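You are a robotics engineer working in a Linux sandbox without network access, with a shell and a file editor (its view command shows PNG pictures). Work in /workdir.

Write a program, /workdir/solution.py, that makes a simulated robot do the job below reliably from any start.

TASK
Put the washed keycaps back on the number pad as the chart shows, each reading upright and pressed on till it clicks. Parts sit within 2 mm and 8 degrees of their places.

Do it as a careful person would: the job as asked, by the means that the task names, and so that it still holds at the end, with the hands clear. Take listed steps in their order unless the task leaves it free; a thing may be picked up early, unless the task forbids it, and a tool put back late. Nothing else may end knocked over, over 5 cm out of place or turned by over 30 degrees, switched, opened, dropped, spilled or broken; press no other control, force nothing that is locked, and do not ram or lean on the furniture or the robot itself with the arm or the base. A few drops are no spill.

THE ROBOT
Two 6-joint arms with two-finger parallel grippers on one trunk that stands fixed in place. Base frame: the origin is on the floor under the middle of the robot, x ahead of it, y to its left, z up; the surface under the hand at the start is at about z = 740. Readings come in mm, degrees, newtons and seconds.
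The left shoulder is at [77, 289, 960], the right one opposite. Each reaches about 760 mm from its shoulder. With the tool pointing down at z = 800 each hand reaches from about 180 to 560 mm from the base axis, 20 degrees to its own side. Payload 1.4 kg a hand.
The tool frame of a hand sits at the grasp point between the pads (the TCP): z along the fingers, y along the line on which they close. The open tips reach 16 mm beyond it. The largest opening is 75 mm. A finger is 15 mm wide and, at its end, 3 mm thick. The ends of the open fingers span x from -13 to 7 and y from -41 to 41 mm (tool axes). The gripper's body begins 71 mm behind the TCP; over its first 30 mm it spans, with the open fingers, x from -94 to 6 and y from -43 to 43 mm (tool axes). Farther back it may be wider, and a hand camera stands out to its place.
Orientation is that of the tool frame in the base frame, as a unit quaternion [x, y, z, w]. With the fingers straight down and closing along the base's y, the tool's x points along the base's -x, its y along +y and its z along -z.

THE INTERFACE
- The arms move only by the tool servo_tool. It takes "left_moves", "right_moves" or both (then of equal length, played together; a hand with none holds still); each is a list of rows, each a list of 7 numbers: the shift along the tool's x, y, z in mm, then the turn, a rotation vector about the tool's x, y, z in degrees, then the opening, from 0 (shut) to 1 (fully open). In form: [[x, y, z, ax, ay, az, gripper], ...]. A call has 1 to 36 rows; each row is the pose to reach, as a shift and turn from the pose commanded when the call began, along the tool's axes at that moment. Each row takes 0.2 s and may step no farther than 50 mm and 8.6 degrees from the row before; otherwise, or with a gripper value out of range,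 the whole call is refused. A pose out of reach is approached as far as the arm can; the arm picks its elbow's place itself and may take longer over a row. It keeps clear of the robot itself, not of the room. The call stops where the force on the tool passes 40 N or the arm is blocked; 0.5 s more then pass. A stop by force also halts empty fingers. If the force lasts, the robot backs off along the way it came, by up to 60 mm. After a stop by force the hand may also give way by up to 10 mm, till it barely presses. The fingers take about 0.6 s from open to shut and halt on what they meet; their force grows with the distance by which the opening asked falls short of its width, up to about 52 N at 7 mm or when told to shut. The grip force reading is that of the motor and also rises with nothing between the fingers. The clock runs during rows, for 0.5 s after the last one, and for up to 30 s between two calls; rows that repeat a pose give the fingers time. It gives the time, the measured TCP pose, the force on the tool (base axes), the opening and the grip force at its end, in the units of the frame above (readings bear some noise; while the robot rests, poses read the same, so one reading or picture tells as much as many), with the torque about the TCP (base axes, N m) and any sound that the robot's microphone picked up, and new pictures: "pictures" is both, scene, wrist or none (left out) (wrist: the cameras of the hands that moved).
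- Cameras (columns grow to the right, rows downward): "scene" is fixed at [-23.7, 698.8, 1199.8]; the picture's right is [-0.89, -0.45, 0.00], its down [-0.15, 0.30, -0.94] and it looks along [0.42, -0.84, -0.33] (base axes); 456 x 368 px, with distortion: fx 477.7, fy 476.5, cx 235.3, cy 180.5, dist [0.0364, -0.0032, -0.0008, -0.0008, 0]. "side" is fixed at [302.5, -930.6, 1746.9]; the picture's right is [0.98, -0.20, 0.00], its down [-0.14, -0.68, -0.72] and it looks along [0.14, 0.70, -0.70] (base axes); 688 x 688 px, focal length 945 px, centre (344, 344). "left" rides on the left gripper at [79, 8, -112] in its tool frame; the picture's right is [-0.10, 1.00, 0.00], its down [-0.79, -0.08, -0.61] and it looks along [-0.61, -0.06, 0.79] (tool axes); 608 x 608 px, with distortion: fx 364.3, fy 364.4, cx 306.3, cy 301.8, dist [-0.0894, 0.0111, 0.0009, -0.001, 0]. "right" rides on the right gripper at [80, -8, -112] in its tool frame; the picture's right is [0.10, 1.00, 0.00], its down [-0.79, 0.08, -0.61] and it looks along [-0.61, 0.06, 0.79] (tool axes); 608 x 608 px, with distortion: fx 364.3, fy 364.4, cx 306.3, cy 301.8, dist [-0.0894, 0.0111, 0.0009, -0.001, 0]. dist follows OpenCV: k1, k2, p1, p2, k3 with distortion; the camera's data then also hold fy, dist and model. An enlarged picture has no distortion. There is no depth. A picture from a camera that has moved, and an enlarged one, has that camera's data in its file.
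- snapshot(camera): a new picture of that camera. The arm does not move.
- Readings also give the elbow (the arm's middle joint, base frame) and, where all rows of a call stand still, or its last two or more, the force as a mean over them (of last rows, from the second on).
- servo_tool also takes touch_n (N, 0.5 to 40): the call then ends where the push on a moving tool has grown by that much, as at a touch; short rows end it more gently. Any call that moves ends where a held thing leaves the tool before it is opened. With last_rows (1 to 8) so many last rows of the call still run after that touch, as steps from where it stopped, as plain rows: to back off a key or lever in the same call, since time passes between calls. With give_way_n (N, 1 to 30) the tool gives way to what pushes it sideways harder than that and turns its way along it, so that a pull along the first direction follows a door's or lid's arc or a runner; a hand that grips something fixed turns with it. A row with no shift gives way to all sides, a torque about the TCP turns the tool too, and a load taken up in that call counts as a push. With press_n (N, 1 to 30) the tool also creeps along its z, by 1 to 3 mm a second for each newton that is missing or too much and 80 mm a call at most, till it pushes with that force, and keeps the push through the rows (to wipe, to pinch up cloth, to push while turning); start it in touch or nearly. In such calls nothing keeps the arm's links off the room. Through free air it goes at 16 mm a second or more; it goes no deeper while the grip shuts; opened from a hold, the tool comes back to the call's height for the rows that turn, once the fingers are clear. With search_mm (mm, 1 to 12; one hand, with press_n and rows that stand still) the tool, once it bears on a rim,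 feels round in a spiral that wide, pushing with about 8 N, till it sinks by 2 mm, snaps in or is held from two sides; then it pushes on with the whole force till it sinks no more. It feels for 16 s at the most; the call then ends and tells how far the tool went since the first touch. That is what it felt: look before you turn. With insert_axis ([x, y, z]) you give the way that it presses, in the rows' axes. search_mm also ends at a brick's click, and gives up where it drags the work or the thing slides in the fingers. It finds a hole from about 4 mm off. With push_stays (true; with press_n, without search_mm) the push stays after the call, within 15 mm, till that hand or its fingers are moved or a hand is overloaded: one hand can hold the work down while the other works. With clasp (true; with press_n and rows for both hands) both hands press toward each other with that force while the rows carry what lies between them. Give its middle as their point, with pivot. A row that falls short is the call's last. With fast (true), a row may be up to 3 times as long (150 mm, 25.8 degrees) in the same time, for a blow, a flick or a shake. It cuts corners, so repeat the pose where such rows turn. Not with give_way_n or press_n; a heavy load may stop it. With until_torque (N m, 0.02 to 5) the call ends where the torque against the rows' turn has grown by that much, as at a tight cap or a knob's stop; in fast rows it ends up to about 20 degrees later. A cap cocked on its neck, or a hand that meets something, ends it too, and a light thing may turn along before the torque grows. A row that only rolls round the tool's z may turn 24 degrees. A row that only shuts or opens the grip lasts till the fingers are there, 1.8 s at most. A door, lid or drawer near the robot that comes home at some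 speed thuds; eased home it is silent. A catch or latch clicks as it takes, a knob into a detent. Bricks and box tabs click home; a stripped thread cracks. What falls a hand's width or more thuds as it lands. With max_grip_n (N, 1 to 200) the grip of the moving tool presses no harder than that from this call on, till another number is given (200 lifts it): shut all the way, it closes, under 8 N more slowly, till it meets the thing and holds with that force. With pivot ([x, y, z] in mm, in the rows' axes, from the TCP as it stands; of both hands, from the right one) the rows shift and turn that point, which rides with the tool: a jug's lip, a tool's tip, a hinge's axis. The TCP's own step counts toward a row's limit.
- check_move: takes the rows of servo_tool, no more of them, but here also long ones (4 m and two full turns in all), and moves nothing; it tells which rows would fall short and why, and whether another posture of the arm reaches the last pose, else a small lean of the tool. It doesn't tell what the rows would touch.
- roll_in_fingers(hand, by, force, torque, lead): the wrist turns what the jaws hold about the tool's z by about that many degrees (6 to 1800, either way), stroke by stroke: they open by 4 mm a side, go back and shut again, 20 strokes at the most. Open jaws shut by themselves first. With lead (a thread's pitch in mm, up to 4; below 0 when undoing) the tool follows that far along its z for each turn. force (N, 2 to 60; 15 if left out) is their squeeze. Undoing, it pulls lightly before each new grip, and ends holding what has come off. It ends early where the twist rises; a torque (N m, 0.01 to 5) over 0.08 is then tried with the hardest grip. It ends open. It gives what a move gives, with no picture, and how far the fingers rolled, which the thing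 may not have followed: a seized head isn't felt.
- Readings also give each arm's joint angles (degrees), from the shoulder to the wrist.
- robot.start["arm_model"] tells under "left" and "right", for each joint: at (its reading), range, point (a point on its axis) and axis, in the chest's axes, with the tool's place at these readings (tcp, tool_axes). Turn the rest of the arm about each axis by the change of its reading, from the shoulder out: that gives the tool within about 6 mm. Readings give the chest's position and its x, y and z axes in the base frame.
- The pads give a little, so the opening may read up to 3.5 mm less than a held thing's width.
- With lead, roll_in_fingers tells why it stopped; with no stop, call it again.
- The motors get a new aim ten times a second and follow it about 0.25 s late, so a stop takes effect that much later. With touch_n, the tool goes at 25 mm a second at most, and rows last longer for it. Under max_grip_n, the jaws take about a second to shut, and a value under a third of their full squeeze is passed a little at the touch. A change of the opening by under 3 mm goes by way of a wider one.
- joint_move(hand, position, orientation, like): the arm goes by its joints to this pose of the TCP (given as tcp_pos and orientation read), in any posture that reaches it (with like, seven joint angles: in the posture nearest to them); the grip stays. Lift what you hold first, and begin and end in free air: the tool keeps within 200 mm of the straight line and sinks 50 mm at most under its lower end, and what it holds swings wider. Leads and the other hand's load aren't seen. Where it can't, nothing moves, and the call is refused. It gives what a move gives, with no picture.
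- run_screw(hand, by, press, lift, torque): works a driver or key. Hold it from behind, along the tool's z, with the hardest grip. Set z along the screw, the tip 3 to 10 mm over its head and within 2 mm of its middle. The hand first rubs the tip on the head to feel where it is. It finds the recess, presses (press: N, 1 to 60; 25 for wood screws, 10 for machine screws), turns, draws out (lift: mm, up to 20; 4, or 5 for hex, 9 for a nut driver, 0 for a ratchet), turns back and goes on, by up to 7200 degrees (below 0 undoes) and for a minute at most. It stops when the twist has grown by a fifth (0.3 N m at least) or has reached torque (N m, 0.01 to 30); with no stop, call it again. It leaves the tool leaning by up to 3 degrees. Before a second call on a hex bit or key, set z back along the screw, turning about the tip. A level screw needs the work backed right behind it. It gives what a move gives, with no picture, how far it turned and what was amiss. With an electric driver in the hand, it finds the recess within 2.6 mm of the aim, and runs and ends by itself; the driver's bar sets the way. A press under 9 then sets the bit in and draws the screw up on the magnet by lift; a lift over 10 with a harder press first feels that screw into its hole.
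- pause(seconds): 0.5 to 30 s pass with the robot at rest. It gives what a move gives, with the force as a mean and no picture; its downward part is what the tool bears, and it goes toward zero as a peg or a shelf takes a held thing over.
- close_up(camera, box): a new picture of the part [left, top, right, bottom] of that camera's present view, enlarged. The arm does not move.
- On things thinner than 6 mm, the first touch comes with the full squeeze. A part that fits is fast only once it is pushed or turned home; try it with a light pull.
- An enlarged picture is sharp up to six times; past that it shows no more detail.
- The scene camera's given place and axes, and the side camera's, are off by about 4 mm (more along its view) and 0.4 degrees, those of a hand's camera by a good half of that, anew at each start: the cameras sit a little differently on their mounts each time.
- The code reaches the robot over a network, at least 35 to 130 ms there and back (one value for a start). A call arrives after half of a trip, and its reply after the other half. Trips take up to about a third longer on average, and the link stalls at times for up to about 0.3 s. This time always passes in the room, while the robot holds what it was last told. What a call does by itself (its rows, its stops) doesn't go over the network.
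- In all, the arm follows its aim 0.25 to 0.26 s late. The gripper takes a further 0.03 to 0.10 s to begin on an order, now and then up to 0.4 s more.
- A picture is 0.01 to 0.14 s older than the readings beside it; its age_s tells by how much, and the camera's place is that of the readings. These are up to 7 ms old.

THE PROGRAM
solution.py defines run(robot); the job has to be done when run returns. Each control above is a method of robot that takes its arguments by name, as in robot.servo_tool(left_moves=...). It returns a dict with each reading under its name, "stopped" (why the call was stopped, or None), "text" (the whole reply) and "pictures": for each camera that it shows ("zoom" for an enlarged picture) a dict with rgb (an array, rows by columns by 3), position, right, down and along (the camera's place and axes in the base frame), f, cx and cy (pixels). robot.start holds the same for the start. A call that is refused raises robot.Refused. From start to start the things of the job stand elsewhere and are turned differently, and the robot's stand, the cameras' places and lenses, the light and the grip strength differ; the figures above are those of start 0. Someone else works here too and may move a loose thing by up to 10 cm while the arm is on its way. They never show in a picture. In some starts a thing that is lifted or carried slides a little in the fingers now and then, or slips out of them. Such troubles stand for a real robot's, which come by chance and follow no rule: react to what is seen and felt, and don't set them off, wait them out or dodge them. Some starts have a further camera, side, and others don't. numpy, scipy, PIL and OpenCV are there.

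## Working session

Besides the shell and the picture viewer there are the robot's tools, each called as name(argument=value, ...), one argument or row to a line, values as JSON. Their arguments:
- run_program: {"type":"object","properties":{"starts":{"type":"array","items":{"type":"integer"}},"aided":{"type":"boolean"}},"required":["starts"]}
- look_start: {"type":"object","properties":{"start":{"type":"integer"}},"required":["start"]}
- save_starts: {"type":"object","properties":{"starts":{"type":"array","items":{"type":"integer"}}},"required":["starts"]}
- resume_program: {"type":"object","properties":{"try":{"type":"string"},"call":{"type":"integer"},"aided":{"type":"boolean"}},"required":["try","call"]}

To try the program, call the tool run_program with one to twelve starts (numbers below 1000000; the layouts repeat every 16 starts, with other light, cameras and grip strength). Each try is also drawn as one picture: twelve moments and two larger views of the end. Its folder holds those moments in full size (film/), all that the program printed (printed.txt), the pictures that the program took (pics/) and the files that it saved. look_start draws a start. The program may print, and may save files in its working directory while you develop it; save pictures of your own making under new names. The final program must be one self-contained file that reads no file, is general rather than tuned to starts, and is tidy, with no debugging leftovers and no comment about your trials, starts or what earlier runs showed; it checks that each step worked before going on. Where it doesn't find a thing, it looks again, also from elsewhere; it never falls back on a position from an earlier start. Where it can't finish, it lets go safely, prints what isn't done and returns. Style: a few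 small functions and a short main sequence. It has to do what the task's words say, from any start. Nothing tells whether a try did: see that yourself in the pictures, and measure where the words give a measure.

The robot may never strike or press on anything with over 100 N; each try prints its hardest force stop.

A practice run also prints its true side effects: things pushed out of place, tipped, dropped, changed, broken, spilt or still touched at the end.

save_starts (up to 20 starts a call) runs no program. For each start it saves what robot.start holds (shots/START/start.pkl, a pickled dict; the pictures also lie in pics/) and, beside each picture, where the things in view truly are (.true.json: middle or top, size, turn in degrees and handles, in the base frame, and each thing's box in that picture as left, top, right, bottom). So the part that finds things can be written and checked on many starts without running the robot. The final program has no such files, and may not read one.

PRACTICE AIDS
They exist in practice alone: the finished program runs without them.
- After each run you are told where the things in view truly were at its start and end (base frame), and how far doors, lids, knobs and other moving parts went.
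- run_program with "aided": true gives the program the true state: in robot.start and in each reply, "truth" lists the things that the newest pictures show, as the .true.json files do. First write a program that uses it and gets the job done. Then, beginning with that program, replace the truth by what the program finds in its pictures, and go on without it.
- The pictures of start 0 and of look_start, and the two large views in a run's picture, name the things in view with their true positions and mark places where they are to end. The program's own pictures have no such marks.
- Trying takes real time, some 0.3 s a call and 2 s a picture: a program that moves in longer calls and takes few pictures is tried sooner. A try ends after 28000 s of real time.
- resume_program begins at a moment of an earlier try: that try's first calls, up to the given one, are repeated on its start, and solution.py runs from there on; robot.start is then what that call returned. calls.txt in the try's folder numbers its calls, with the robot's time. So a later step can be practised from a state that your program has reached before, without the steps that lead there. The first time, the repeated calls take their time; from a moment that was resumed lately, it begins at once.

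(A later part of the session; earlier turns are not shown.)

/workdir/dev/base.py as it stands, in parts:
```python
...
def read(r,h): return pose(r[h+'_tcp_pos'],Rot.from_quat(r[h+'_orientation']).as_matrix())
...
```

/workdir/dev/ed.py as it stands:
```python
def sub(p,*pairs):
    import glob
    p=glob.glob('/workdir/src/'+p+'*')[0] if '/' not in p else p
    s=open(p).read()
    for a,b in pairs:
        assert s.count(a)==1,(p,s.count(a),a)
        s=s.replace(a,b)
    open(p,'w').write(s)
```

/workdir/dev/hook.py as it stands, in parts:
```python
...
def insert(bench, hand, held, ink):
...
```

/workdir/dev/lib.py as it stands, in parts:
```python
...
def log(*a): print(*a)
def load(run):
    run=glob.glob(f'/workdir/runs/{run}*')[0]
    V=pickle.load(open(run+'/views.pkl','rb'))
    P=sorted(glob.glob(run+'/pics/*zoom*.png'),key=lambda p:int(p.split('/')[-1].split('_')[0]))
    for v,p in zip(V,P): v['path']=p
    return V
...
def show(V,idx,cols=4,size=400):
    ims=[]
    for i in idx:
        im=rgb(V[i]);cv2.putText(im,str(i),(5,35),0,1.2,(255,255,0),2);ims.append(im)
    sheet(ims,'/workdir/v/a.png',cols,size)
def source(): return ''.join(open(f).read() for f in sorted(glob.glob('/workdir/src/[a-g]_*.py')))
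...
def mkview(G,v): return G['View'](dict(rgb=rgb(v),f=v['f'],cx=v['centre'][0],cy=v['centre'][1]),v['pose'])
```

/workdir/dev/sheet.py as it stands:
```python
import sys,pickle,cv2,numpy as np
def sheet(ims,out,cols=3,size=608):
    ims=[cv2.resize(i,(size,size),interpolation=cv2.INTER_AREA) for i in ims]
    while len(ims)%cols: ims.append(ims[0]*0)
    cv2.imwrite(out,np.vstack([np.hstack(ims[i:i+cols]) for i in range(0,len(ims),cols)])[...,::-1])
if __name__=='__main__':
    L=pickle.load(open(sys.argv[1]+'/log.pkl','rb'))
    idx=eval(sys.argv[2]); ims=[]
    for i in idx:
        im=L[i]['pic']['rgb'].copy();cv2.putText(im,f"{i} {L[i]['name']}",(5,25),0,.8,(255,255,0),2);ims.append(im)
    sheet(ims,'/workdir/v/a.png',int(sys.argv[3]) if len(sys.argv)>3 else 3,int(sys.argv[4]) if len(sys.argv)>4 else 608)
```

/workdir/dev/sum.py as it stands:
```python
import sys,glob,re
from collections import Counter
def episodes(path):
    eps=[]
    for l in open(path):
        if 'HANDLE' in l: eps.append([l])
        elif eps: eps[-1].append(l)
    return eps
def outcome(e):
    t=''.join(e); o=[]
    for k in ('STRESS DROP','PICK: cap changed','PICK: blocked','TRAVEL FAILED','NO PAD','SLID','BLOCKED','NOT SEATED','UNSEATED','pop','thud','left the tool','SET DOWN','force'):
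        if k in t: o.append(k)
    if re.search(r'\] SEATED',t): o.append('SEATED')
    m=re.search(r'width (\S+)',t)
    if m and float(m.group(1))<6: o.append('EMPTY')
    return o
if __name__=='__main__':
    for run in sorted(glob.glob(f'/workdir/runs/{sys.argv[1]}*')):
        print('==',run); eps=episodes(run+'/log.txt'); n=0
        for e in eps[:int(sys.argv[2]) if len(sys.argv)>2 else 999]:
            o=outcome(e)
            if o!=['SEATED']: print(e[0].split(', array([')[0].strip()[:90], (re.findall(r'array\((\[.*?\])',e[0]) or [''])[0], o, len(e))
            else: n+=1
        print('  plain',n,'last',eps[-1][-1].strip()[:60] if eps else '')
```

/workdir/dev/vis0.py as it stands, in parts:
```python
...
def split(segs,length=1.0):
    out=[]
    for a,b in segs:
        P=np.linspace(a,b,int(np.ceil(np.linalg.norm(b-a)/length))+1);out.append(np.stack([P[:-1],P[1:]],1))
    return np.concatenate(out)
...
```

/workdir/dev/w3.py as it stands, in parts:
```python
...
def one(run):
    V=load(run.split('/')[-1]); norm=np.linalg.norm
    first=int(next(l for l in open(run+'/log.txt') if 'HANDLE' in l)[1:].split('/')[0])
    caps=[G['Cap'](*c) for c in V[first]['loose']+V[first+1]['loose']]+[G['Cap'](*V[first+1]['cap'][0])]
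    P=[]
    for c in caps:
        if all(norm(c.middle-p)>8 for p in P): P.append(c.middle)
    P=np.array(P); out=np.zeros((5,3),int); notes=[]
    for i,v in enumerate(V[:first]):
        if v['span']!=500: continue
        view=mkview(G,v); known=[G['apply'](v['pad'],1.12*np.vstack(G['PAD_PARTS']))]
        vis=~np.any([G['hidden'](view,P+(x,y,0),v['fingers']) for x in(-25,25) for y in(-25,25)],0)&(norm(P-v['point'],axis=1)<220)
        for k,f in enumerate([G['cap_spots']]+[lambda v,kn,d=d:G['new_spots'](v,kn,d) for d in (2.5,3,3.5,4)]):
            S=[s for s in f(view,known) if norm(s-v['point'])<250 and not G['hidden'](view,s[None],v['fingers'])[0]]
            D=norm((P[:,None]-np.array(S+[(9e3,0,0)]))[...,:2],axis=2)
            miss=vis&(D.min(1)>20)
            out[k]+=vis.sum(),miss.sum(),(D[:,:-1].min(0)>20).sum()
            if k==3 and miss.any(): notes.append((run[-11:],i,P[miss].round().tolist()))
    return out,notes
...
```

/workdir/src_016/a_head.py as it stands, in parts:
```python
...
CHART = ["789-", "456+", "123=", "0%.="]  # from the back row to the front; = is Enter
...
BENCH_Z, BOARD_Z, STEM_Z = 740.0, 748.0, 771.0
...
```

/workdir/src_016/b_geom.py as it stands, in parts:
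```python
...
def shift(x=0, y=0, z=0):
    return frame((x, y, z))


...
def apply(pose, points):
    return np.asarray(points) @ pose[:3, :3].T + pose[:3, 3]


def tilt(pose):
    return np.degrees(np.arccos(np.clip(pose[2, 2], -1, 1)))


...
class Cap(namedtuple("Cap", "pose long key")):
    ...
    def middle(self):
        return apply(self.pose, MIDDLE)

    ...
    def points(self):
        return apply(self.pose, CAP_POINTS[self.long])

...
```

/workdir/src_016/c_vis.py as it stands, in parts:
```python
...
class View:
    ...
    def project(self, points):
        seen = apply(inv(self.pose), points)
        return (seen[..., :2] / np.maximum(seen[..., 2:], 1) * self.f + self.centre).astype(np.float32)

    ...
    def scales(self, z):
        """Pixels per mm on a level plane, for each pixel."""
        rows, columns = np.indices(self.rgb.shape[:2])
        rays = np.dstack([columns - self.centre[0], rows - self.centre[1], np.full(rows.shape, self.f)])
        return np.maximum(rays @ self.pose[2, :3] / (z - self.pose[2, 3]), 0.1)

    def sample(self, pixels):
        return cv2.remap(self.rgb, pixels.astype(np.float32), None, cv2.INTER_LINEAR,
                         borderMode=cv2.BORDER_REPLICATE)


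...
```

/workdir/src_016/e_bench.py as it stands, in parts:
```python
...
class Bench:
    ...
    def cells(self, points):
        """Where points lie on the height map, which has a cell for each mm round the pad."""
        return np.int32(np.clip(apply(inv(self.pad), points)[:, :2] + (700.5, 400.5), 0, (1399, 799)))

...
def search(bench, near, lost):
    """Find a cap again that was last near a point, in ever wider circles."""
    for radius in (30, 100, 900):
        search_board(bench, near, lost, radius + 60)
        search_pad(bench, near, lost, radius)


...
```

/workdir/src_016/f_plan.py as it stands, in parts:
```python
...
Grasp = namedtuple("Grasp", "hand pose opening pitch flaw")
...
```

View /workdir/v/a.png

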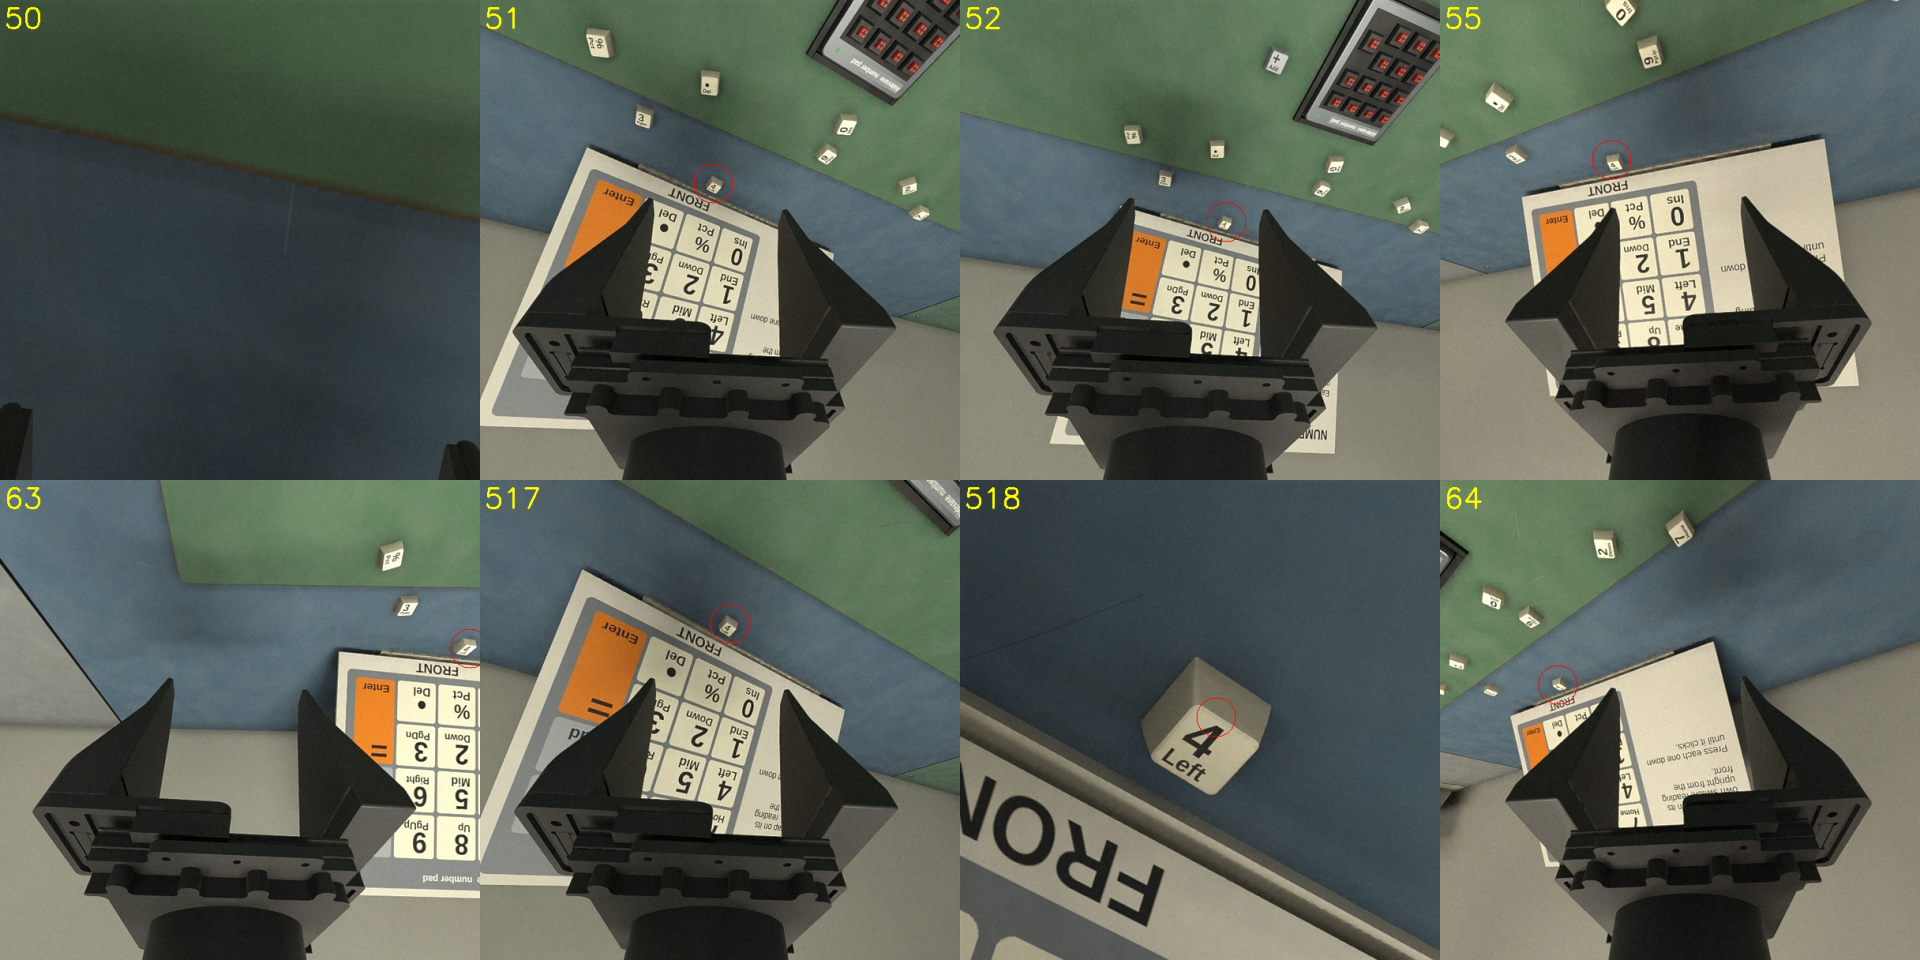

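View /workdir/runs/016_start37/film.png

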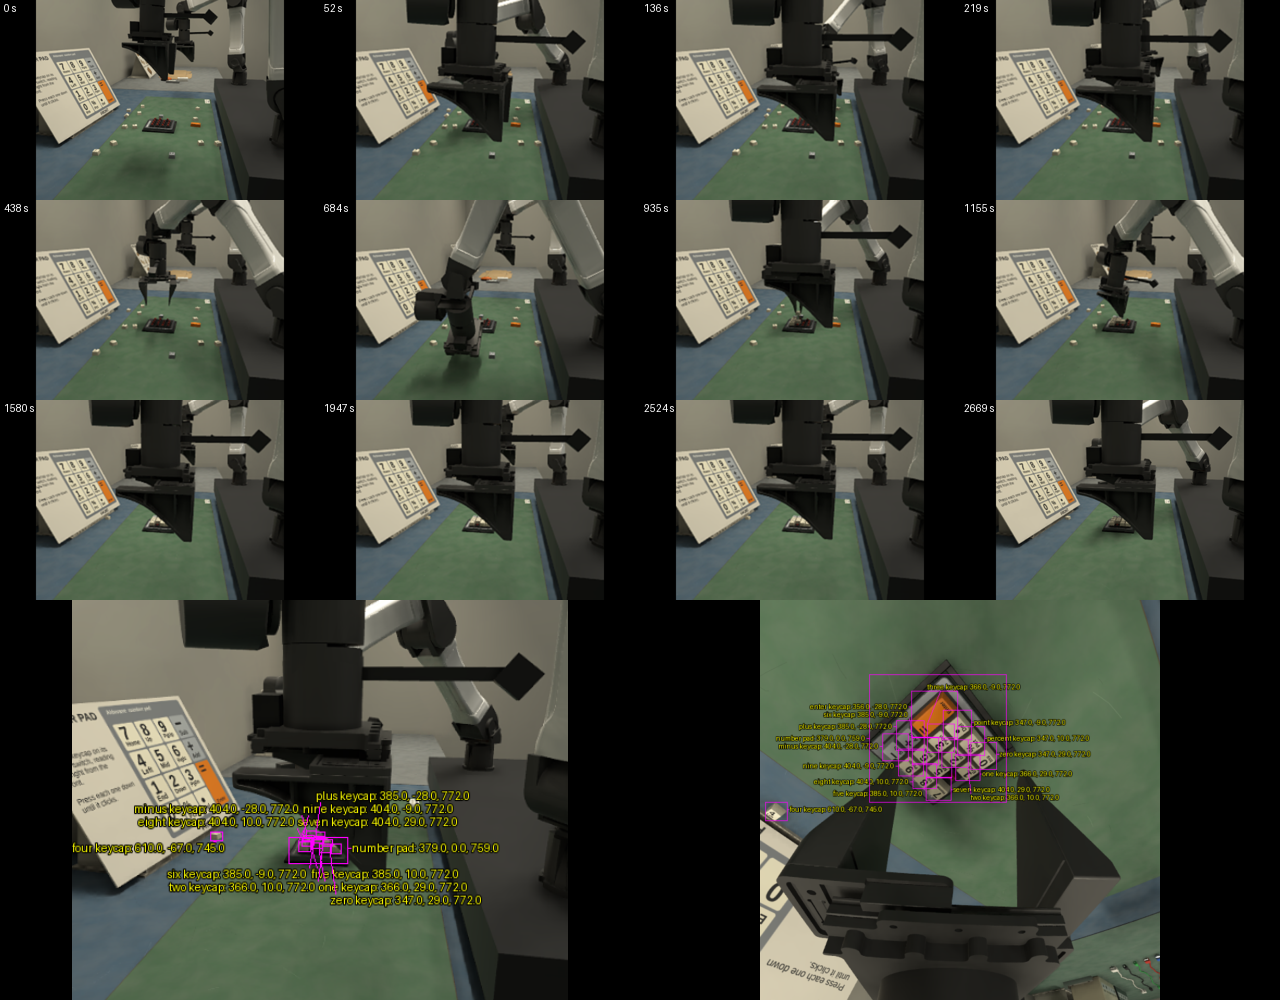

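```bash
cd /workdir/dev && cat > w5.py <<'EOF'
from lib import *
G={'log':log}; exec(source(),G)
rows=[]
ims=[]
for run in sorted(glob.glob('/workdir/runs/01[3456]*'),key=lambda r:int(r.split('start')[1])%16):
    V=load(run.split('/')[-1]); res=[]; n=int(run.split('start')[1])
    for v in V[:60]:
        if v['span']!=500: continue
        view=mkview(G,v)
        x,y=np.meshgrid(np.arange(-300,301,10),np.arange(175,330))
        P=G['apply'](v['pad'],np.dstack([x,y,0*x-31.]))
        hid=G['hidden'](view,P.reshape(-1,3),v['fingers']+[np.vstack([v['fingers'][2][8:],v['fingers'][5][8:],v['fingers'][2][8:]+(0,0,80)])]).reshape(x.shape)
        c=view.sample(view.project(P))+4
        ground=np.log(c[...,0]/c[...,1])-0.06*(c[...,2]>1.17*c[...,1])<-0.12
        for k in range(x.shape[1]):
            j=(~ground[:,k]).argmax()
            if not ground[j,k] and not hid[:j+25,k].any(): res.append((x[0,k],y[j,k]))
    if res:
        res=np.array(res); print(n%16,run[-11:],V[-1]['pad'][:2,3].round(),len(res),np.percentile(res[:,1],[5,25,50]),res[:,0].min(),res[:,0].max())
EOF
python w5.py; grep -l -i chart /workdir/shots/*/pics/*.true.json | head -3
```

```text
Traceback (most recent call last):
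  File "/workdir/dev/w5.py", line 12, in <module>
    hid=G['hidden'](view,P.reshape(-1,3),v['fingers']+[np.vstack([v['fingers'][2][8:],v['fingers'][5][8:],v['fingers'][2][8:]+(0,0,80)])]).reshape(x.shape)
        ~~~~~~~~~~~^^^^^^^^^^^^^^^^^^^^^^^^^^^^^^^^^^^^^^^^^^^^^^^^^^^^^^^^^^^^^^^^^^^^^^^^^^^^^^^^^^^^^^^^^^^^^^^^^^^^^^^^^^^^^^^^^^^^^^^
  File "<string>", line 255, in hidden
  File "<string>", line 244, in silhouette
TypeError: int() argument must be a string, a bytes-like object or a real number, not 'NoneType'
```

```bash
cd /workdir/dev && sed -i 's/\[8:\]/[4:]/g' w5.py && python w5.py
```

```text
0 014_start32 [478. -13.] 147 [175. 211. 227.] -200 290
1 016_start49 [471. 100.] 115 [251. 254. 257.] -150 300
1 015_start49 [470. 101.] 115 [250. 253. 255.] -150 300
1 013_start17 [470. 100.] 121 [175. 175. 251.] -300 300
2 013_start18 [422.  49.] 77 [192. 206. 222.] -130 250
2 016_start50 [421.  49.] 116 [189.  200.  218.5] -140 300
2 015_start50 [421.  49.] 116 [190. 200. 219.] -140 300
3 015_start51 [428.  16.] 117 [175. 175. 185.] -210 300
3 014_start35 [429.  16.] 122 [175. 235. 241.] -190 280
3 016_start51 [428.  15.] 145 [175. 175. 212.] -300 300
4 014_start36 [476. -53.] 108 [175.   231.75 244.5 ] -280 240
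4 016_start52 [477. -56.] 116 [175.  225.  233.5] -300 200
4 015_start52 [477. -56.] 110 [175.  225.  234.5] -300 190
5 016_start37 [378.  -5.] 375 [175.  242.5 252. ] -270 280
5 014_start37 [377.  -6.] 47 [175. 243. 252.] -250 230
6 014_start38 [381.  -0.] 65 [175. 218. 223.] -230 240
6 016_start38 [381.  -1.] 103 [175. 220. 225.] -230 300
7 014_start55 [476. -93.] 135 [175.  248.5 256. ] -230 270
8 015_start56 [517. -34.] 101 [175. 218. 225.] -290 170
8 /014_start8 [517. -33.] 89 [175. 219. 223.] -270 180
8 016_start56 [517. -33.] 93 [175. 216. 227.] -290 190
9 016_start57 [463. -45.] 116 [175. 193. 198.] -300 240
9 014_start41 [464. -44.] 289 [175. 194. 199.] -290 260
9 015_start57 [464. -43.] 334 [175. 192. 199.] -300 280
10 014_start42 [365.  48.] 99 [234.  244.5 255. ] -260 140
11 016_start59 [383. -90.] 168 [175.   189.75 230.  ] -300 210
11 015_start59 [383. -90.] 171 [175.  213.5 233. ] -300 210
11 014_start43 [383. -91.] 159 [175. 225. 242.] -240 200
12 014_start44 [468.  45.] 103 [175. 276. 279.] -190 230
12 015_start60 [469.  44.] 151 [175. 272. 276.] -190 290
12 016_start60 [469.  45.] 135 [175. 273. 276.] -240 290
13 015_start61 [465.  46.] 188 [175. 211. 220.] -260 200
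13 014_start45 [463.  47.] 159 [175. 209. 217.] -250 210
14 013_start14 [416. -52.] 158 [175. 175. 264.] -250 270
14 015_start46 [417. -52.] 180 [175. 175. 193.] -300 290
14 016_start46 [417. -52.] 137 [175. 175. 222.] -300 290
15 015_start63 [471. -54.] 269 [175. 203. 213.] -220 300
15 015_start47 [471. -53.] 222 [175. 201. 213.] -230 300
15 016_start63 [471. -53.] 163 [175. 203. 215.] -230 300
```

```bash
cd /workdir/dev && python - <<'EOF'
from lib import *
V=load('016_start52'); W=load('016_start63')
X=[V[i] for i in (138,139,143,160)]+[W[i] for i in (315,318,319,320,324,330)]+[V[431],V[436]]
show(X,range(len(X)),4,480)
EOF
cd .. && python - <<'EOF'
import glob,re,sys
sys.path.insert(0,'dev')
from sum import *
for run in sorted(glob.glob('runs/01[3456]*')):
    for e in episodes(run+'/log.txt'):
        t=''.join(e); m=re.search(r'width (\S+)',t)
        if m and float(m.group(1))>25: print(run,e[0][:110].strip(),m.group(1),outcome(e),re.findall(r'held (\[.*\])',t))
EOF
```

```text
runs/013_start18 [196/490] HANDLE = [304.39 -46.23 752.99] 0 direct ('right', array([47., 10.,  0.]), array([45., 33., 99., 39. 34.8 ['SEATED'] ['[2.59 0.07 5.85]']
runs/014_start36 [219/554] HANDLE = [661.97  60.13 745.41] 0 shift ('left', array([47., 50.,  0.]), array([-26.,  69.,  46.,  1 34.7 ['SET DOWN'] ['[11.32 -0.85 -0.29]']
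runs/014_start36 [225/571] HANDLE = [369.95 168.09 751.53] 1 direct ('right', array([47., 20.,  0.]), array([56., 70., 28., 61. 35.1 ['SEATED'] ['[ 4.26 -0.12  5.01]']
runs/014_start37 [224/579] HANDLE = [252.22 -32.23 753.17] 0 direct ('right', array([47., 10.,  0.]), array([ 55.,  29., 105., 34.6 ['SEATED'] ['[ 2.97 -0.06  5.76]']
runs/014_start41 [219/545] HANDLE = [327.78  71.21 751.98] 0 direct ('right', array([47., 10.,  0.]), array([ 56.,  52.,  63., 34.7 ['SEATED'] ['[3.35 0.   5.53]']
runs/014_start42 [202/507] HANDLE = [216.23 239.24 752.32] 0 direct ('left', array([ 47., -10.,   0.]), array([-28.,  20., 126. 34.7 ['SEATED'] ['[-2.02 -0.04  6.65]']
runs/014_start44 [231/581] HANDLE = [583.57  43.47 752.17] 0 shift ('left', array([47., 30.,  0.]), array([-27.,  64.,  44.,  4 35.5 ['SET DOWN'] ['[5.51 0.1  4.  ]']
runs/014_start44 [239/601] HANDLE = [370.43 167.97 752.09] 1 direct ('left', array([47., 10.,  0.]), array([-25.,  30., 103., 34.8 ['SEATED'] ['[2.64 0.07 6.14]']
runs/014_start45 [257/636] HANDLE = [328.6  168.11 752.58] 0 direct ('left', array([47., 10.,  0.]), array([-29.,  24., 113., 34.5 ['SEATED'] ['[ 1.98 -0.04  6.05]']
runs/014_start55 [211/528] HANDLE = [324.25 -55.34 752.67] 0 direct ('right', array([ 47., -10.,   0.]), array([ 31.,  33., 104 34.8 ['SEATED'] ['[-2.02 -0.02  5.74]']
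runs/015_start47 [243/609] HANDLE = [571.34 203.55 752.43] 0 direct ('left', array([47., 30.,  0.]), array([-11.,  49.,  73., 35.0 ['SEATED'] ['[ 5.79 -0.1   4.86]']
runs/015_start50 [214/531] HANDLE = [302.84 -44.71 753.34] 0 direct ('left', array([47., 10.,  0.]), array([-57.,  45.,  77., 34.8 ['SEATED'] ['[3.27 0.04 5.03]']
runs/015_start52 [244/609] HANDLE = [664.59  54.23 745.33] 0 shift ('left', array([47., 50.,  1.]), array([-26.,  70.,  44.,  2 35.4 ['SET DOWN'] ['[ 9.73 -0.03 -2.34]']
runs/015_start52 [255/637] HANDLE = [371.05 167.41 750.75] 1 direct ('right', array([47., 25.,  0.]), array([56., 63., 44., 48. 35.6 ['SEATED'] ['[ 2.97 -0.13  4.  ]']
runs/015_start56 [290/733] HANDLE = [347.34  12.88 752.27] 0 direct ('right', array([47., 15.,  0.]), array([47., 42., 83., 40. 34.6 ['SEATED'] ['[ 3.1  -0.04  5.96]']
runs/015_start57 [335/784] HANDLE = [326.56  72.79 751.52] 1 direct ('right', array([47., 15.,  0.]), array([ 54.,  52.,  64., 34.6 ['SEATED'] ['[3.82 0.02 6.25]']
runs/015_start60 [249/621] HANDLE = [584.45  42.76 753.11] 0 shift ('left', array([47., 35.,  0.]), array([-28.,  59.,  54.,  3 34.6 ['SET DOWN'] ['[11.14 -0.64 -1.91]']
runs/015_start63 [263/646] HANDLE = [568.02 204.96 750.59] 1 direct ('left', array([47., 25.,  0.]), array([-11.,  52.,  66., 34.7 ['SEATED'] ['[6.41 0.06 4.93]']
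runs/016_start37 [370/894] HANDLE = [252.78 -31.94 753.41] 0 direct ('left', array([47., 10.,  0.]), array([-61.,  38.,  89., 34.5 ['SEATED'] ['[1.97 0.09 6.39]']
runs/016_start38 [229/573] HANDLE None [322.38 -17.22 764.33] 126 shift ('right', array([47., 50.,  0.]), array([ 56.,  30., 13 36.1 ['SET DOWN'] ['[-1.33  0.09  1.43]']
runs/016_start38 [237/593] HANDLE = [280.55 -86.45 753.4 ] 1 shift ('right', array([47., 10.,  0.]), array([ 46.,  26., 111., 34.7 ['SET DOWN'] ['[ 3.18 -0.02  5.66]']
runs/016_start38 [243/609] HANDLE = [ 371.2  -167.39  752.08] 0 direct ('right', array([47., 10.,  0.]), array([ 25.,  31., 103 35.0 ['SEATED'] ['[ 1.88 -0.02  5.14]']
runs/016_start46 [232/585] HANDLE = [391.49 125.51 750.9 ] 1 direct ('left', array([47., 10.,  0.]), array([-28.,  37.,  92., 34.7 ['SEATED'] ['[2.12 0.08 5.75]']
runs/016_start49 [284/723] HANDLE = [323.53 106.82 752.83] 0 direct ('left', array([47., 10.,  0.]), array([-38.,  29., 106., 34.4 ['SEATED'] ['[3.36 0.11 6.2 ]']
runs/016_start50 [211/523] HANDLE = [302.47 -45.26 753.32] 0 direct ('right', array([47., 10.,  0.]), array([45., 33., 99., 39. 34.6 ['SEATED'] ['[2.99 0.01 5.95]']
runs/016_start51 [270/678] HANDLE = [343.5  174.12 753.26] 0 direct ('left', array([47., 10.,  0.]), array([-25.,  26., 110., 35.0 ['SEATED'] ['[2.68 0.06 5.17]']
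runs/016_start52 [274/667] HANDLE = [664.95  54.75 745.51] 0 shift ('left', array([47., 50.,  1.]), array([-26.,  70.,  44.,  2 34.4 ['SET DOWN'] ['[11.61 -0.36 -0.94]']
runs/016_start52 [282/689] HANDLE = [371.73 167.49 751.24] 1 direct ('right', array([47., 25.,  0.]), array([56., 63., 44., 48. 34.4 ['SEATED'] ['[ 6.17 -0.05  5.69]']
runs/016_start57 [233/580] HANDLE = [326.93  70.97 751.95] 0 direct ('right', array([47., 15.,  0.]), array([ 54.,  51.,  64., 34.6 ['SEATED'] ['[4.3  0.04 5.47]']
runs/016_start60 [312/772] HANDLE = [583.94  42.57 753.07] 0 shift ('left', array([47., 30.,  0.]), array([-27.,  64.,  43.,  4 35.6 ['SET DOWN'] ['[ 7.9   4.54 -3.4 ]']
runs/016_start63 [311/772] HANDLE = [569.92 204.65 751.39] 0 direct ('left', array([47., 30.,  0.]), array([-11.,  49.,  74., 34.6 ['NOT SEATED'] ['[7.89 0.77 2.52]']
runs/016_start63 [358/881] HANDLE = [332.61 -71.81 752.88] 0 direct ('right', array([47., 10.,  0.]), array([ 41.,  33.,  98., 34.7 ['SEATED'] ['[ 2.44 -0.07  5.39]']
```

View /workdir/v/a.png

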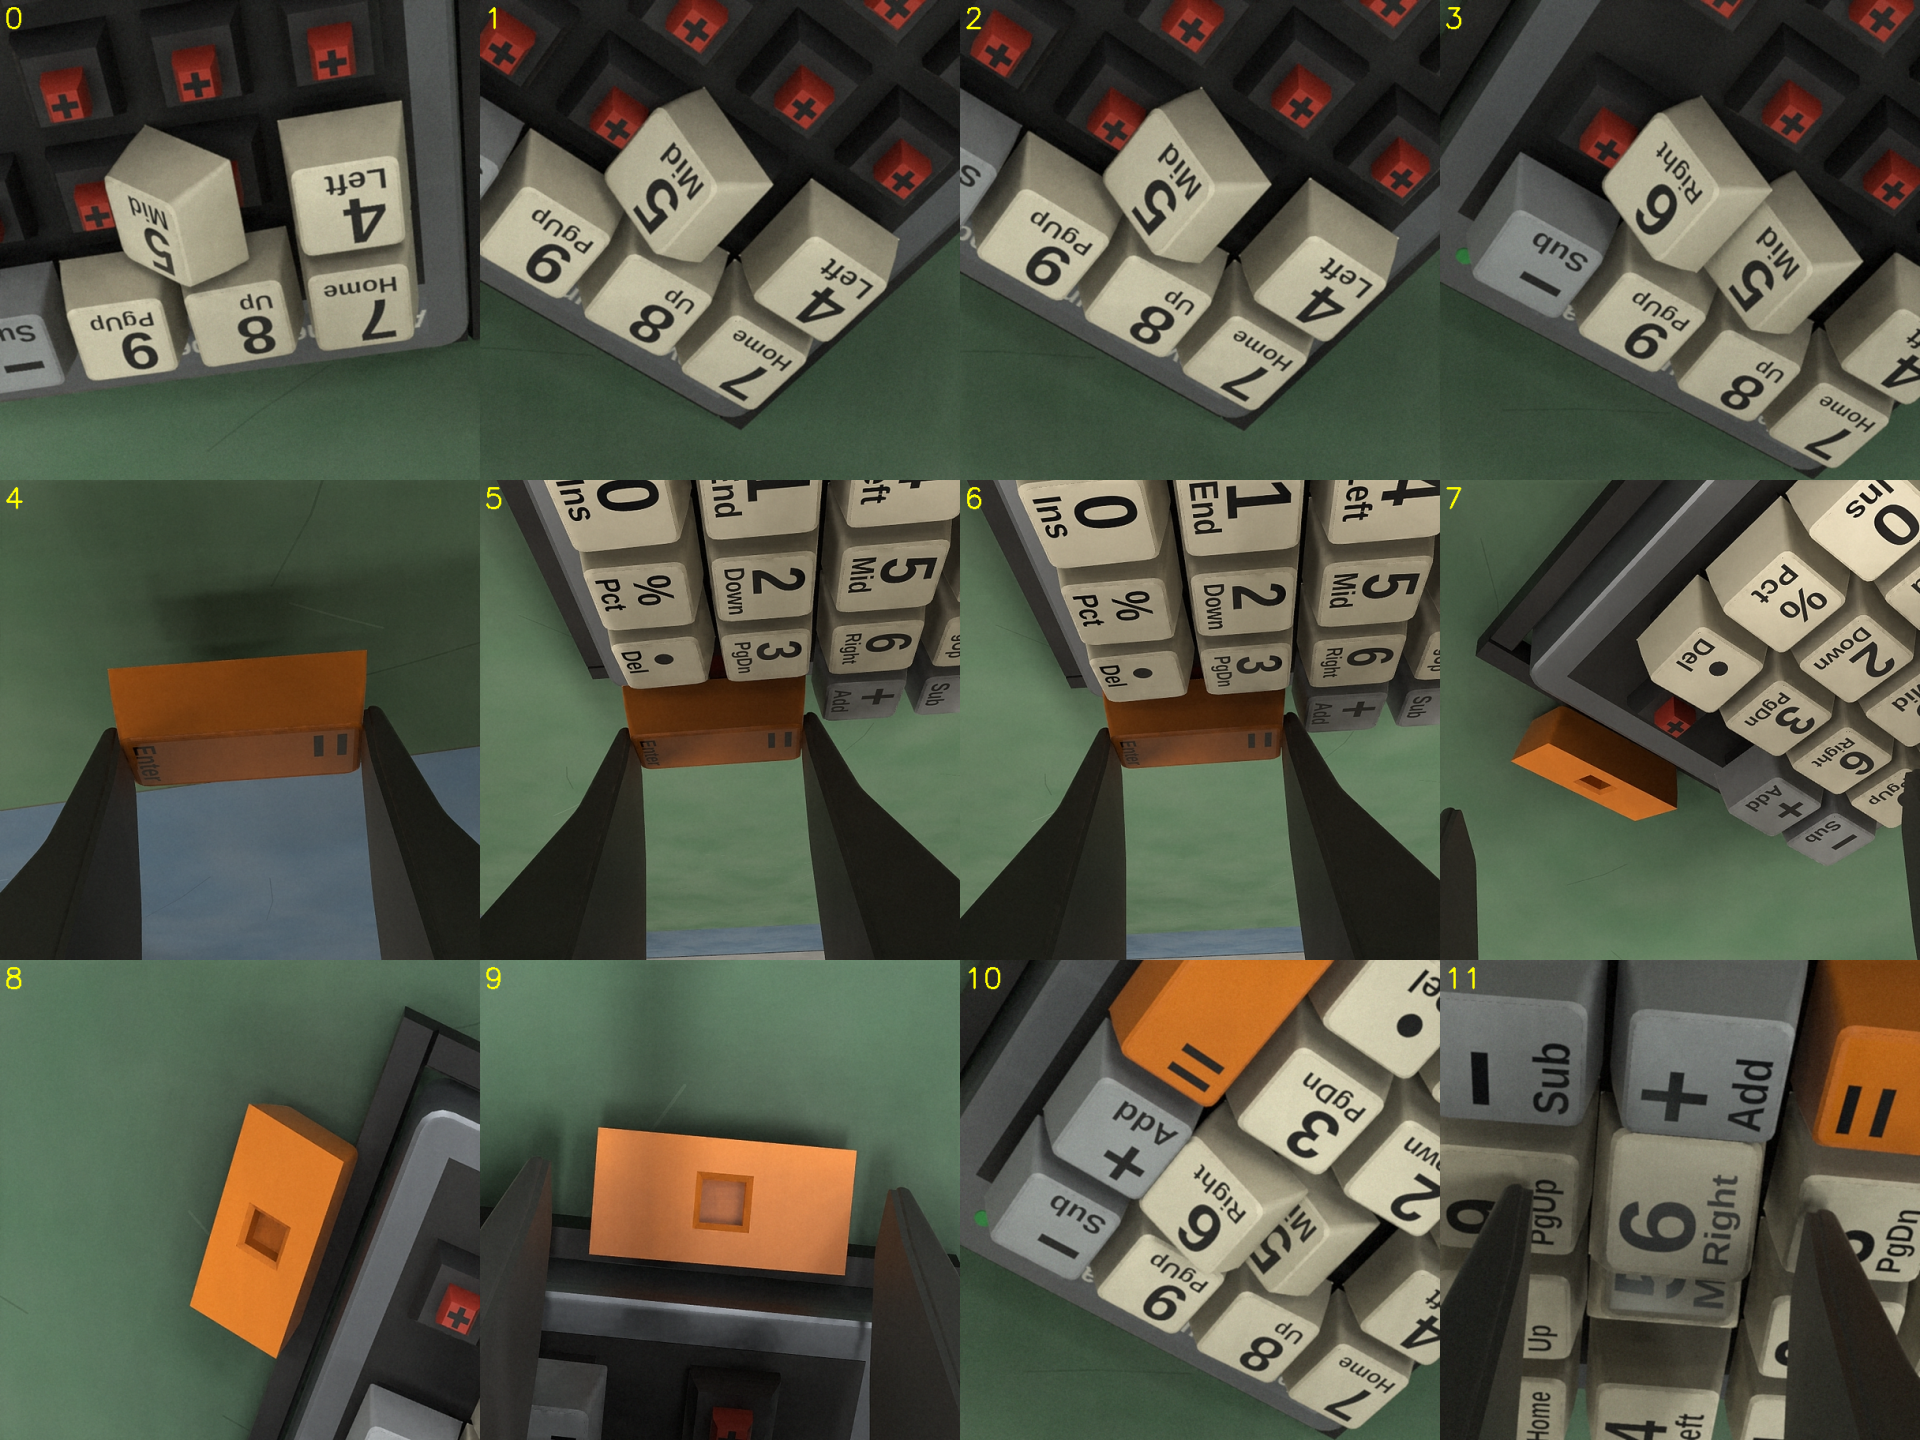

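```bash
cd /workdir/dev && python - <<'EOF'
from ed import sub
sub('c_',('''    cores = np.uint8(cv2.distanceTransform(mask, cv2.DIST_L2, 5) > 3.5 * view.scales(BOARD_Z))
    spots = []
''','''    scales = view.scales(BOARD_Z)
    depths = cv2.distanceTransform(mask, cv2.DIST_L2, 5) / scales
    large = cv2.distanceTransform(np.uint8(depths < 15), cv2.DIST_L2, 5) / scales < 18
    cores, spots = np.uint8((depths > 3.5) & ~large), []
'''))
sub('e_',('''        self.heights = np.full((800, 1400), BENCH_Z, np.float32)
''','''        self.heights = np.full((800, 1400), BENCH_Z, np.float32)
        self.stand_y = 205.0  # the chart's stand is taken to rise behind the board and behind every cap
'''),
('''        """Draw the chart's stand, the board, the nest, the pad and the caps on the height map."""
        self.heights[:] = BENCH_Z + 2.5 * np.maximum(np.arange(-400, 400) - 222, 0)[:, None]
''','''        """Draw the board, the nest, the pad and the caps on the height map."""
        self.heights[:] = BENCH_Z
'''),
('''    def clearance(self, points):
        """How high each point lies above the things on the bench."""
        column, row = self.cells(points).T
        return points[:, 2] - self.heights[row, column]
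''','''    def altitude(self, points):
        """How high each point lies above the height map."""
        column, row = self.cells(points).T
        return points[:, 2] - self.heights[row, column]

    def clearance(self, points):
        """By how much all these points clear the things on the bench and the chart's stand."""
        stand = BENCH_Z + 2.5 * (apply(inv(self.pad), points)[:, 1] - self.stand_y)
        return np.minimum(self.altitude(points), points[:, 2] - stand).min()
'''),
('self.clearance(apply(pose, outline)).min() > 0.5','self.clearance(apply(pose, outline)) > 0.5'),
('''            self.loose.append(cap)
''','''            self.loose.append(cap)
            self.stand_y = max(self.stand_y, apply(inv(self.pad), cap.points)[:, 1].max() + 6)
'''),
('abs(bench.clearance(cap.middle[None])[0] - 7)','abs(bench.altitude(cap.middle[None])[0] - 7)'),
('abs(bench.clearance(seen[0].points).min())','abs(bench.altitude(seen[0].points).min())'),
('6 - bench.clearance(spots)','6 - bench.altitude(spots)'))
sub('f_',('''def grasps(bench, cap, axes, edge=0, most_lift=1):
    """The ways to pinch a cap with the very tips, closing along one of these axes."""
''','''def spare_height(cap):
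    """How much higher than usual a cap can still be pinched."""
    return cap.points[:, 2].max() - cap.middle[2] - 2.5


def grasps(bench, cap, axes, edge=0, margin=10, most_lift=1):
    """The ways to pinch a cap with the very tips, closing along one of these axes."""
'''),
('''        opening = np.ptp(cap.points @ axis) + 10
        outline = np.vstack([hand.outline(opening), hand.outline(opening - 8)])
''','''        width = np.ptp(cap.points @ axis)
        outline = np.vstack([hand.outline(width + margin), hand.outline(width + 2)])
'''),
('bench.clearance(apply(pose, outline)).min(), 0.1','bench.clearance(apply(pose, outline)), 0.1'),
('''                flaw = skew + 10 * lift + 6 * abs(edge) + max(0, 15 - headroom)
                yield Grasp(hand, shift(z=lift) @ pose, opening, pitch, flaw)
''','''                flaw = skew + 10 * lift + 6 * abs(edge) + 3 * (10 - margin) + max(0, 15 - headroom)
                yield Grasp(hand, shift(z=min(lift, spare_height(cap))) @ pose, width + margin, pitch, flaw)
'''),
('''    options = [grasp for edge in (0, 5, -5) for grasp in grasps(bench, cap, axes, edge, 3)]
''','''    options = [grasp for edge in (0, 5, -5) for grasp in grasps(bench, cap, axes, edge, 10, spare_height(cap))]
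    if on_pad(cap):  # as a last resort the fingertips feel their way into the gaps between caps
        options += grasps(bench, cap, axes, 0, 4, spare_height(cap) + 4)
'''),
('''def spare_height(cap):''','''def on_pad(cap):
    return cap.middle[2] > BOARD_Z + 12


def askew(cap):
    """Whether a cap doesn't simply stand on the board or the bench."""
    return cap.key is None or tilt(cap.pose) > 10 or on_pad(cap)


def spare_height(cap):'''))
sub('g_',('bench.clearance(shape).min()','bench.clearance(shape)'),
('''def askew(cap):
    """Whether a cap doesn't simply stand on the board or the bench."""
    return cap.key is None or tilt(cap.pose) > 10 or cap.middle[2] > BOARD_Z + 12


''',''),
('''        return bench.handled[cap.key] // 4, -1 if askew(cap) else "".join(CHART).rindex(cap.key)
''','''        put_off = 0 if on_pad(cap) else bench.handled[cap.key] // 4
        return put_off, -1 if askew(cap) else "".join(CHART).rindex(cap.key)
'''))
EOF
grep -n "clearance" ../src/*; cat cover.py; cat t6.py | head -30
python - <<'EOF'
import re
s=open('w3.py').read()
s=s.replace("[G['cap_spots']]+[lambda v,kn,d=d:G['new_spots'](v,kn,d) for d in (2.5,3,3.5,4)]","[G['cap_spots']]+[lambda v,kn,d=d:G['new_spots'](v,kn,d) for d in (3.5,)]").replace("k==3 and miss.any(): notes.append((run[-11:],i,P[miss].round().tolist()))","k==0: notes+=[(run[-11:],i,'miss',P[miss].round().tolist())]*int(miss.any())+[(run[-11:],i,'false',G['apply'](np.linalg.inv(v['pad']),s).round().tolist()) for s,d in zip(S,D.min(0)) if d>20]").replace('01[345]','01[3456]')
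open('w3.py','w').write(s)
EOF
python w3.py
```

```text
../src/e_bench.py:41:    def clearance(self, points):
../src/e_bench.py:48:        return (hand.reaches(pose) and (self.pad is None or self.clearance(apply(pose, outline)) > 0.5)
../src/f_plan.py:33:            lift = max(0, 0.6 - bench.clearance(apply(pose, outline)), 0.1 - headroom)
../src/g_act.py:48:    goal = shift(z=1 - bench.clearance(shape)) @ goal
from lib import *
import types
exec(source())
b=Bench(types.SimpleNamespace(start=pickle.load(open('/workdir/shots/0/start.pkl','rb'))))
rng=np.random.default_rng(0)
for pos,yw in eval(sys.argv[1]):
    b.pad=frame((*pos,771),(0,0,yw)); b.map_heights(); print('pad',pos,yw)
    for y in (190,140,60,-60,-140,-195):
        row=''
        for x in (-270,-180,-90,0,90,180,270):
            if abs(x)<70 and abs(y)<75: row+=' .    '; continue
            cap=Cap(b.pad@frame((x,y,-31 if y>166 else -23),(0,0,rng.uniform(0,360))),False,rng.choice(list('7-0.')))
            g=plan_seating(b,cap)
            if g: row+=f' D{g.pitch:<4}'; continue
            g=plan_shifting(b,cap)
            if not g: row+=' NONE '; continue
            held=cap.moved(inv(g.pose));c2=held.moved(choose_release(b,releases(b,g.hand,35),held)[1])
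            row+=f" {'s' if plan_seating(b,c2) else 'X'}{g.pitch:<4}"
        print(f'{y:5}',row,flush=True)
from lib import *
import time,types
exec(source())
for s in map(int,sys.argv[1:]):
    T=truth(s);b=Bench(types.SimpleNamespace(start=pickle.load(open(f'/workdir/shots/{s}/start.pkl','rb'))))
    B=T.get('green work board') or T['number pad'];b.pad=frame((*B['centre'][:2],771),(0,0,B['yaw']))@shift(y=21.5 if 'board' in B['name'] else -3.5)
    for n,t in T.items():
        if 'keycap' in n:
            b.loose.append(Cap(frame(t['centre'],-t['tilt']*b.pad[:3,0])@turn(z=t['yaw'])@shift(z=-5.5),'enter' in n,NAMES[n.split()[0]] if t['tilt']<60 else None))
    print('=====',s,b.pad[:2,3],len(b.loose));out=''
    for cap in list(b.loose):
        b.forget(cap);t0=time.time();g=None if askew(cap) else plan_seating(b,cap)
        if g: out+=f' {cap.key}{g.hand.name[0]}{g.pitch}'
        else:
            g=plan_shifting(b,cap)
            if g:
                held=cap.moved(inv(g.pose));r=choose_release(b,releases(b,g.hand,35),held)[1]
                c2=held.moved(r);g2=None if askew(c2) else plan_seating(b,c2)
            print('  shift',cap.key,cap.middle,round(tilt(cap.pose)),g and (g.hand.name,g.pitch,round(g.flaw),joints(g.hand.side,g.pose).round(),r[:2,3],round(180-tilt(r)),round(tilt(c2.pose)),g2 and g2.pitch),round(time.time()-t0,1))
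        b.note(cap)
    print(out)
[[1115    3   66]
 [1115    3   26]
 [   0    0    0]
 [   0    0    0]
 [   0    0    0]]
('013_start14', 34, 'false', [52.0, -235.0, -18.0])
('013_start18', 35, 'false', [-77.0, -232.0, -18.0])
('014_start32', 32, 'miss', [[652.0, -2.0, 744.0]])
('014_start32', 32, 'false', [-32.0, 157.0, -18.0])
('014_start32', 33, 'false', [46.0, -320.0, -18.0])
('014_start32', 37, 'false', [94.0, -315.0, -18.0])
('014_start32', 37, 'false', [150.0, -280.0, -18.0])
('014_start32', 37, 'false', [120.0, -314.0, -18.0])
('014_start32', 37, 'false', [130.0, -304.0, -18.0])
('014_start32', 37, 'false', [138.0, -296.0, -18.0])
('014_start37', 26, 'false', [-37.0, -226.0, -18.0])
('014_start37', 32, 'false', [-60.0, -235.0, -18.0])
('014_start37', 34, 'false', [-11.0, -234.0, -18.0])
('014_start37', 34, 'false', [2.0, -230.0, -18.0])
('014_start37', 34, 'false', [23.0, -228.0, -18.0])
('014_start37', 34, 'false', [18.0, -237.0, -18.0])
('014_start37', 34, 'false', [43.0, -229.0, -18.0])
('014_start42', 32, 'false', [60.0, -235.0, -18.0])
('014_start42', 32, 'false', [19.0, -238.0, -18.0])
('014_start42', 32, 'false', [-18.0, -233.0, -18.0])
('014_start42', 37, 'false', [31.0, -233.0, -18.0])
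('014_start43', 38, 'false', [-43.0, -254.0, -18.0])
('014_start43', 38, 'false', [-103.0, -231.0, -18.0])
('014_start43', 38, 'false', [-136.0, -233.0, -18.0])
('014_start43', 38, 'false', [-174.0, -248.0, -18.0])
('014_start45', 36, 'false', [127.0, -310.0, -18.0])
('014_start45', 36, 'false', [166.0, -275.0, -18.0])
('015_start46', 34, 'false', [45.0, -235.0, -18.0])
('015_start49', 36, 'false', [150.0, -316.0, -18.0])
('015_start51', 33, 'false', [-96.0, -232.0, -18.0])
('015_start51', 33, 'false', [-115.0, -237.0, -18.0])
('015_start51', 33, 'false', [-106.0, -253.0, -18.0])
('015_start51', 33, 'false', [-103.0, -266.0, -18.0])
('015_start51', 33, 'false', [-120.0, -244.0, -18.0])
('015_start51', 33, 'false', [-129.0, -233.0, -18.0])
('015_start57', 32, 'false', [157.0, -193.0, -18.0])
('015_start57', 36, 'false', [158.0, -195.0, -18.0])
('015_start57', 42, 'false', [160.0, -197.0, -18.0])
('015_start57', 42, 'false', [161.0, -239.0, -18.0])
('015_start57', 46, 'false', [-260.0, -240.0, -18.0])
('015_start57', 68, 'false', [157.0, -193.0, -18.0])
('015_start57', 72, 'false', [158.0, -195.0, -18.0])
('015_start57', 74, 'false', [-190.0, -237.0, -18.0])
('015_start57', 77, 'false', [161.0, -197.0, -18.0])
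('015_start57', 77, 'false', [158.0, -239.0, -18.0])
('015_start57', 81, 'false', [-290.0, -239.0, -18.0])
('015_start59', 37, 'false', [-166.0, -238.0, -18.0])
('015_start61', 36, 'false', [119.0, -314.0, -18.0])
('015_start61', 36, 'false', [135.0, -317.0, -18.0])
('015_start61', 40, 'false', [-126.0, -237.0, -18.0])
('015_start61', 43, 'false', [140.0, -325.0, -18.0])
('015_start61', 43, 'false', [156.0, -319.0, -18.0])
('015_start61', 43, 'false', [341.0, -176.0, -18.0])
('015_start61', 43, 'false', [159.0, -326.0, -18.0])
('015_start63', 35, 'miss', [[450.0, -162.0, 753.0]])
('016_start37', 26, 'false', [-28.0, -246.0, -18.0])
('016_start37', 36, 'false', [-31.0, -237.0, -18.0])
('016_start37', 36, 'false', [-14.0, -239.0, -18.0])
('016_start37', 36, 'false', [-1.0, -243.0, -18.0])
('016_start37', 36, 'false', [19.0, -230.0, -18.0])
('016_start37', 36, 'false', [32.0, -237.0, -18.0])
('016_start37', 36, 'false', [55.0, -239.0, -18.0])
('016_start37', 36, 'false', [81.0, -237.0, -18.0])
('016_start37', 47, 'false', [13.0, -231.0, -18.0])
('016_start46', 34, 'false', [47.0, -235.0, -18.0])
('016_start49', 36, 'false', [154.0, -310.0, -18.0])
('016_start59', 37, 'false', [-118.0, -234.0, -18.0])
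('016_start59', 37, 'false', [-167.0, -238.0, -18.0])
('016_start63', 34, 'miss', [[450.0, -162.0, 753.0]])
```

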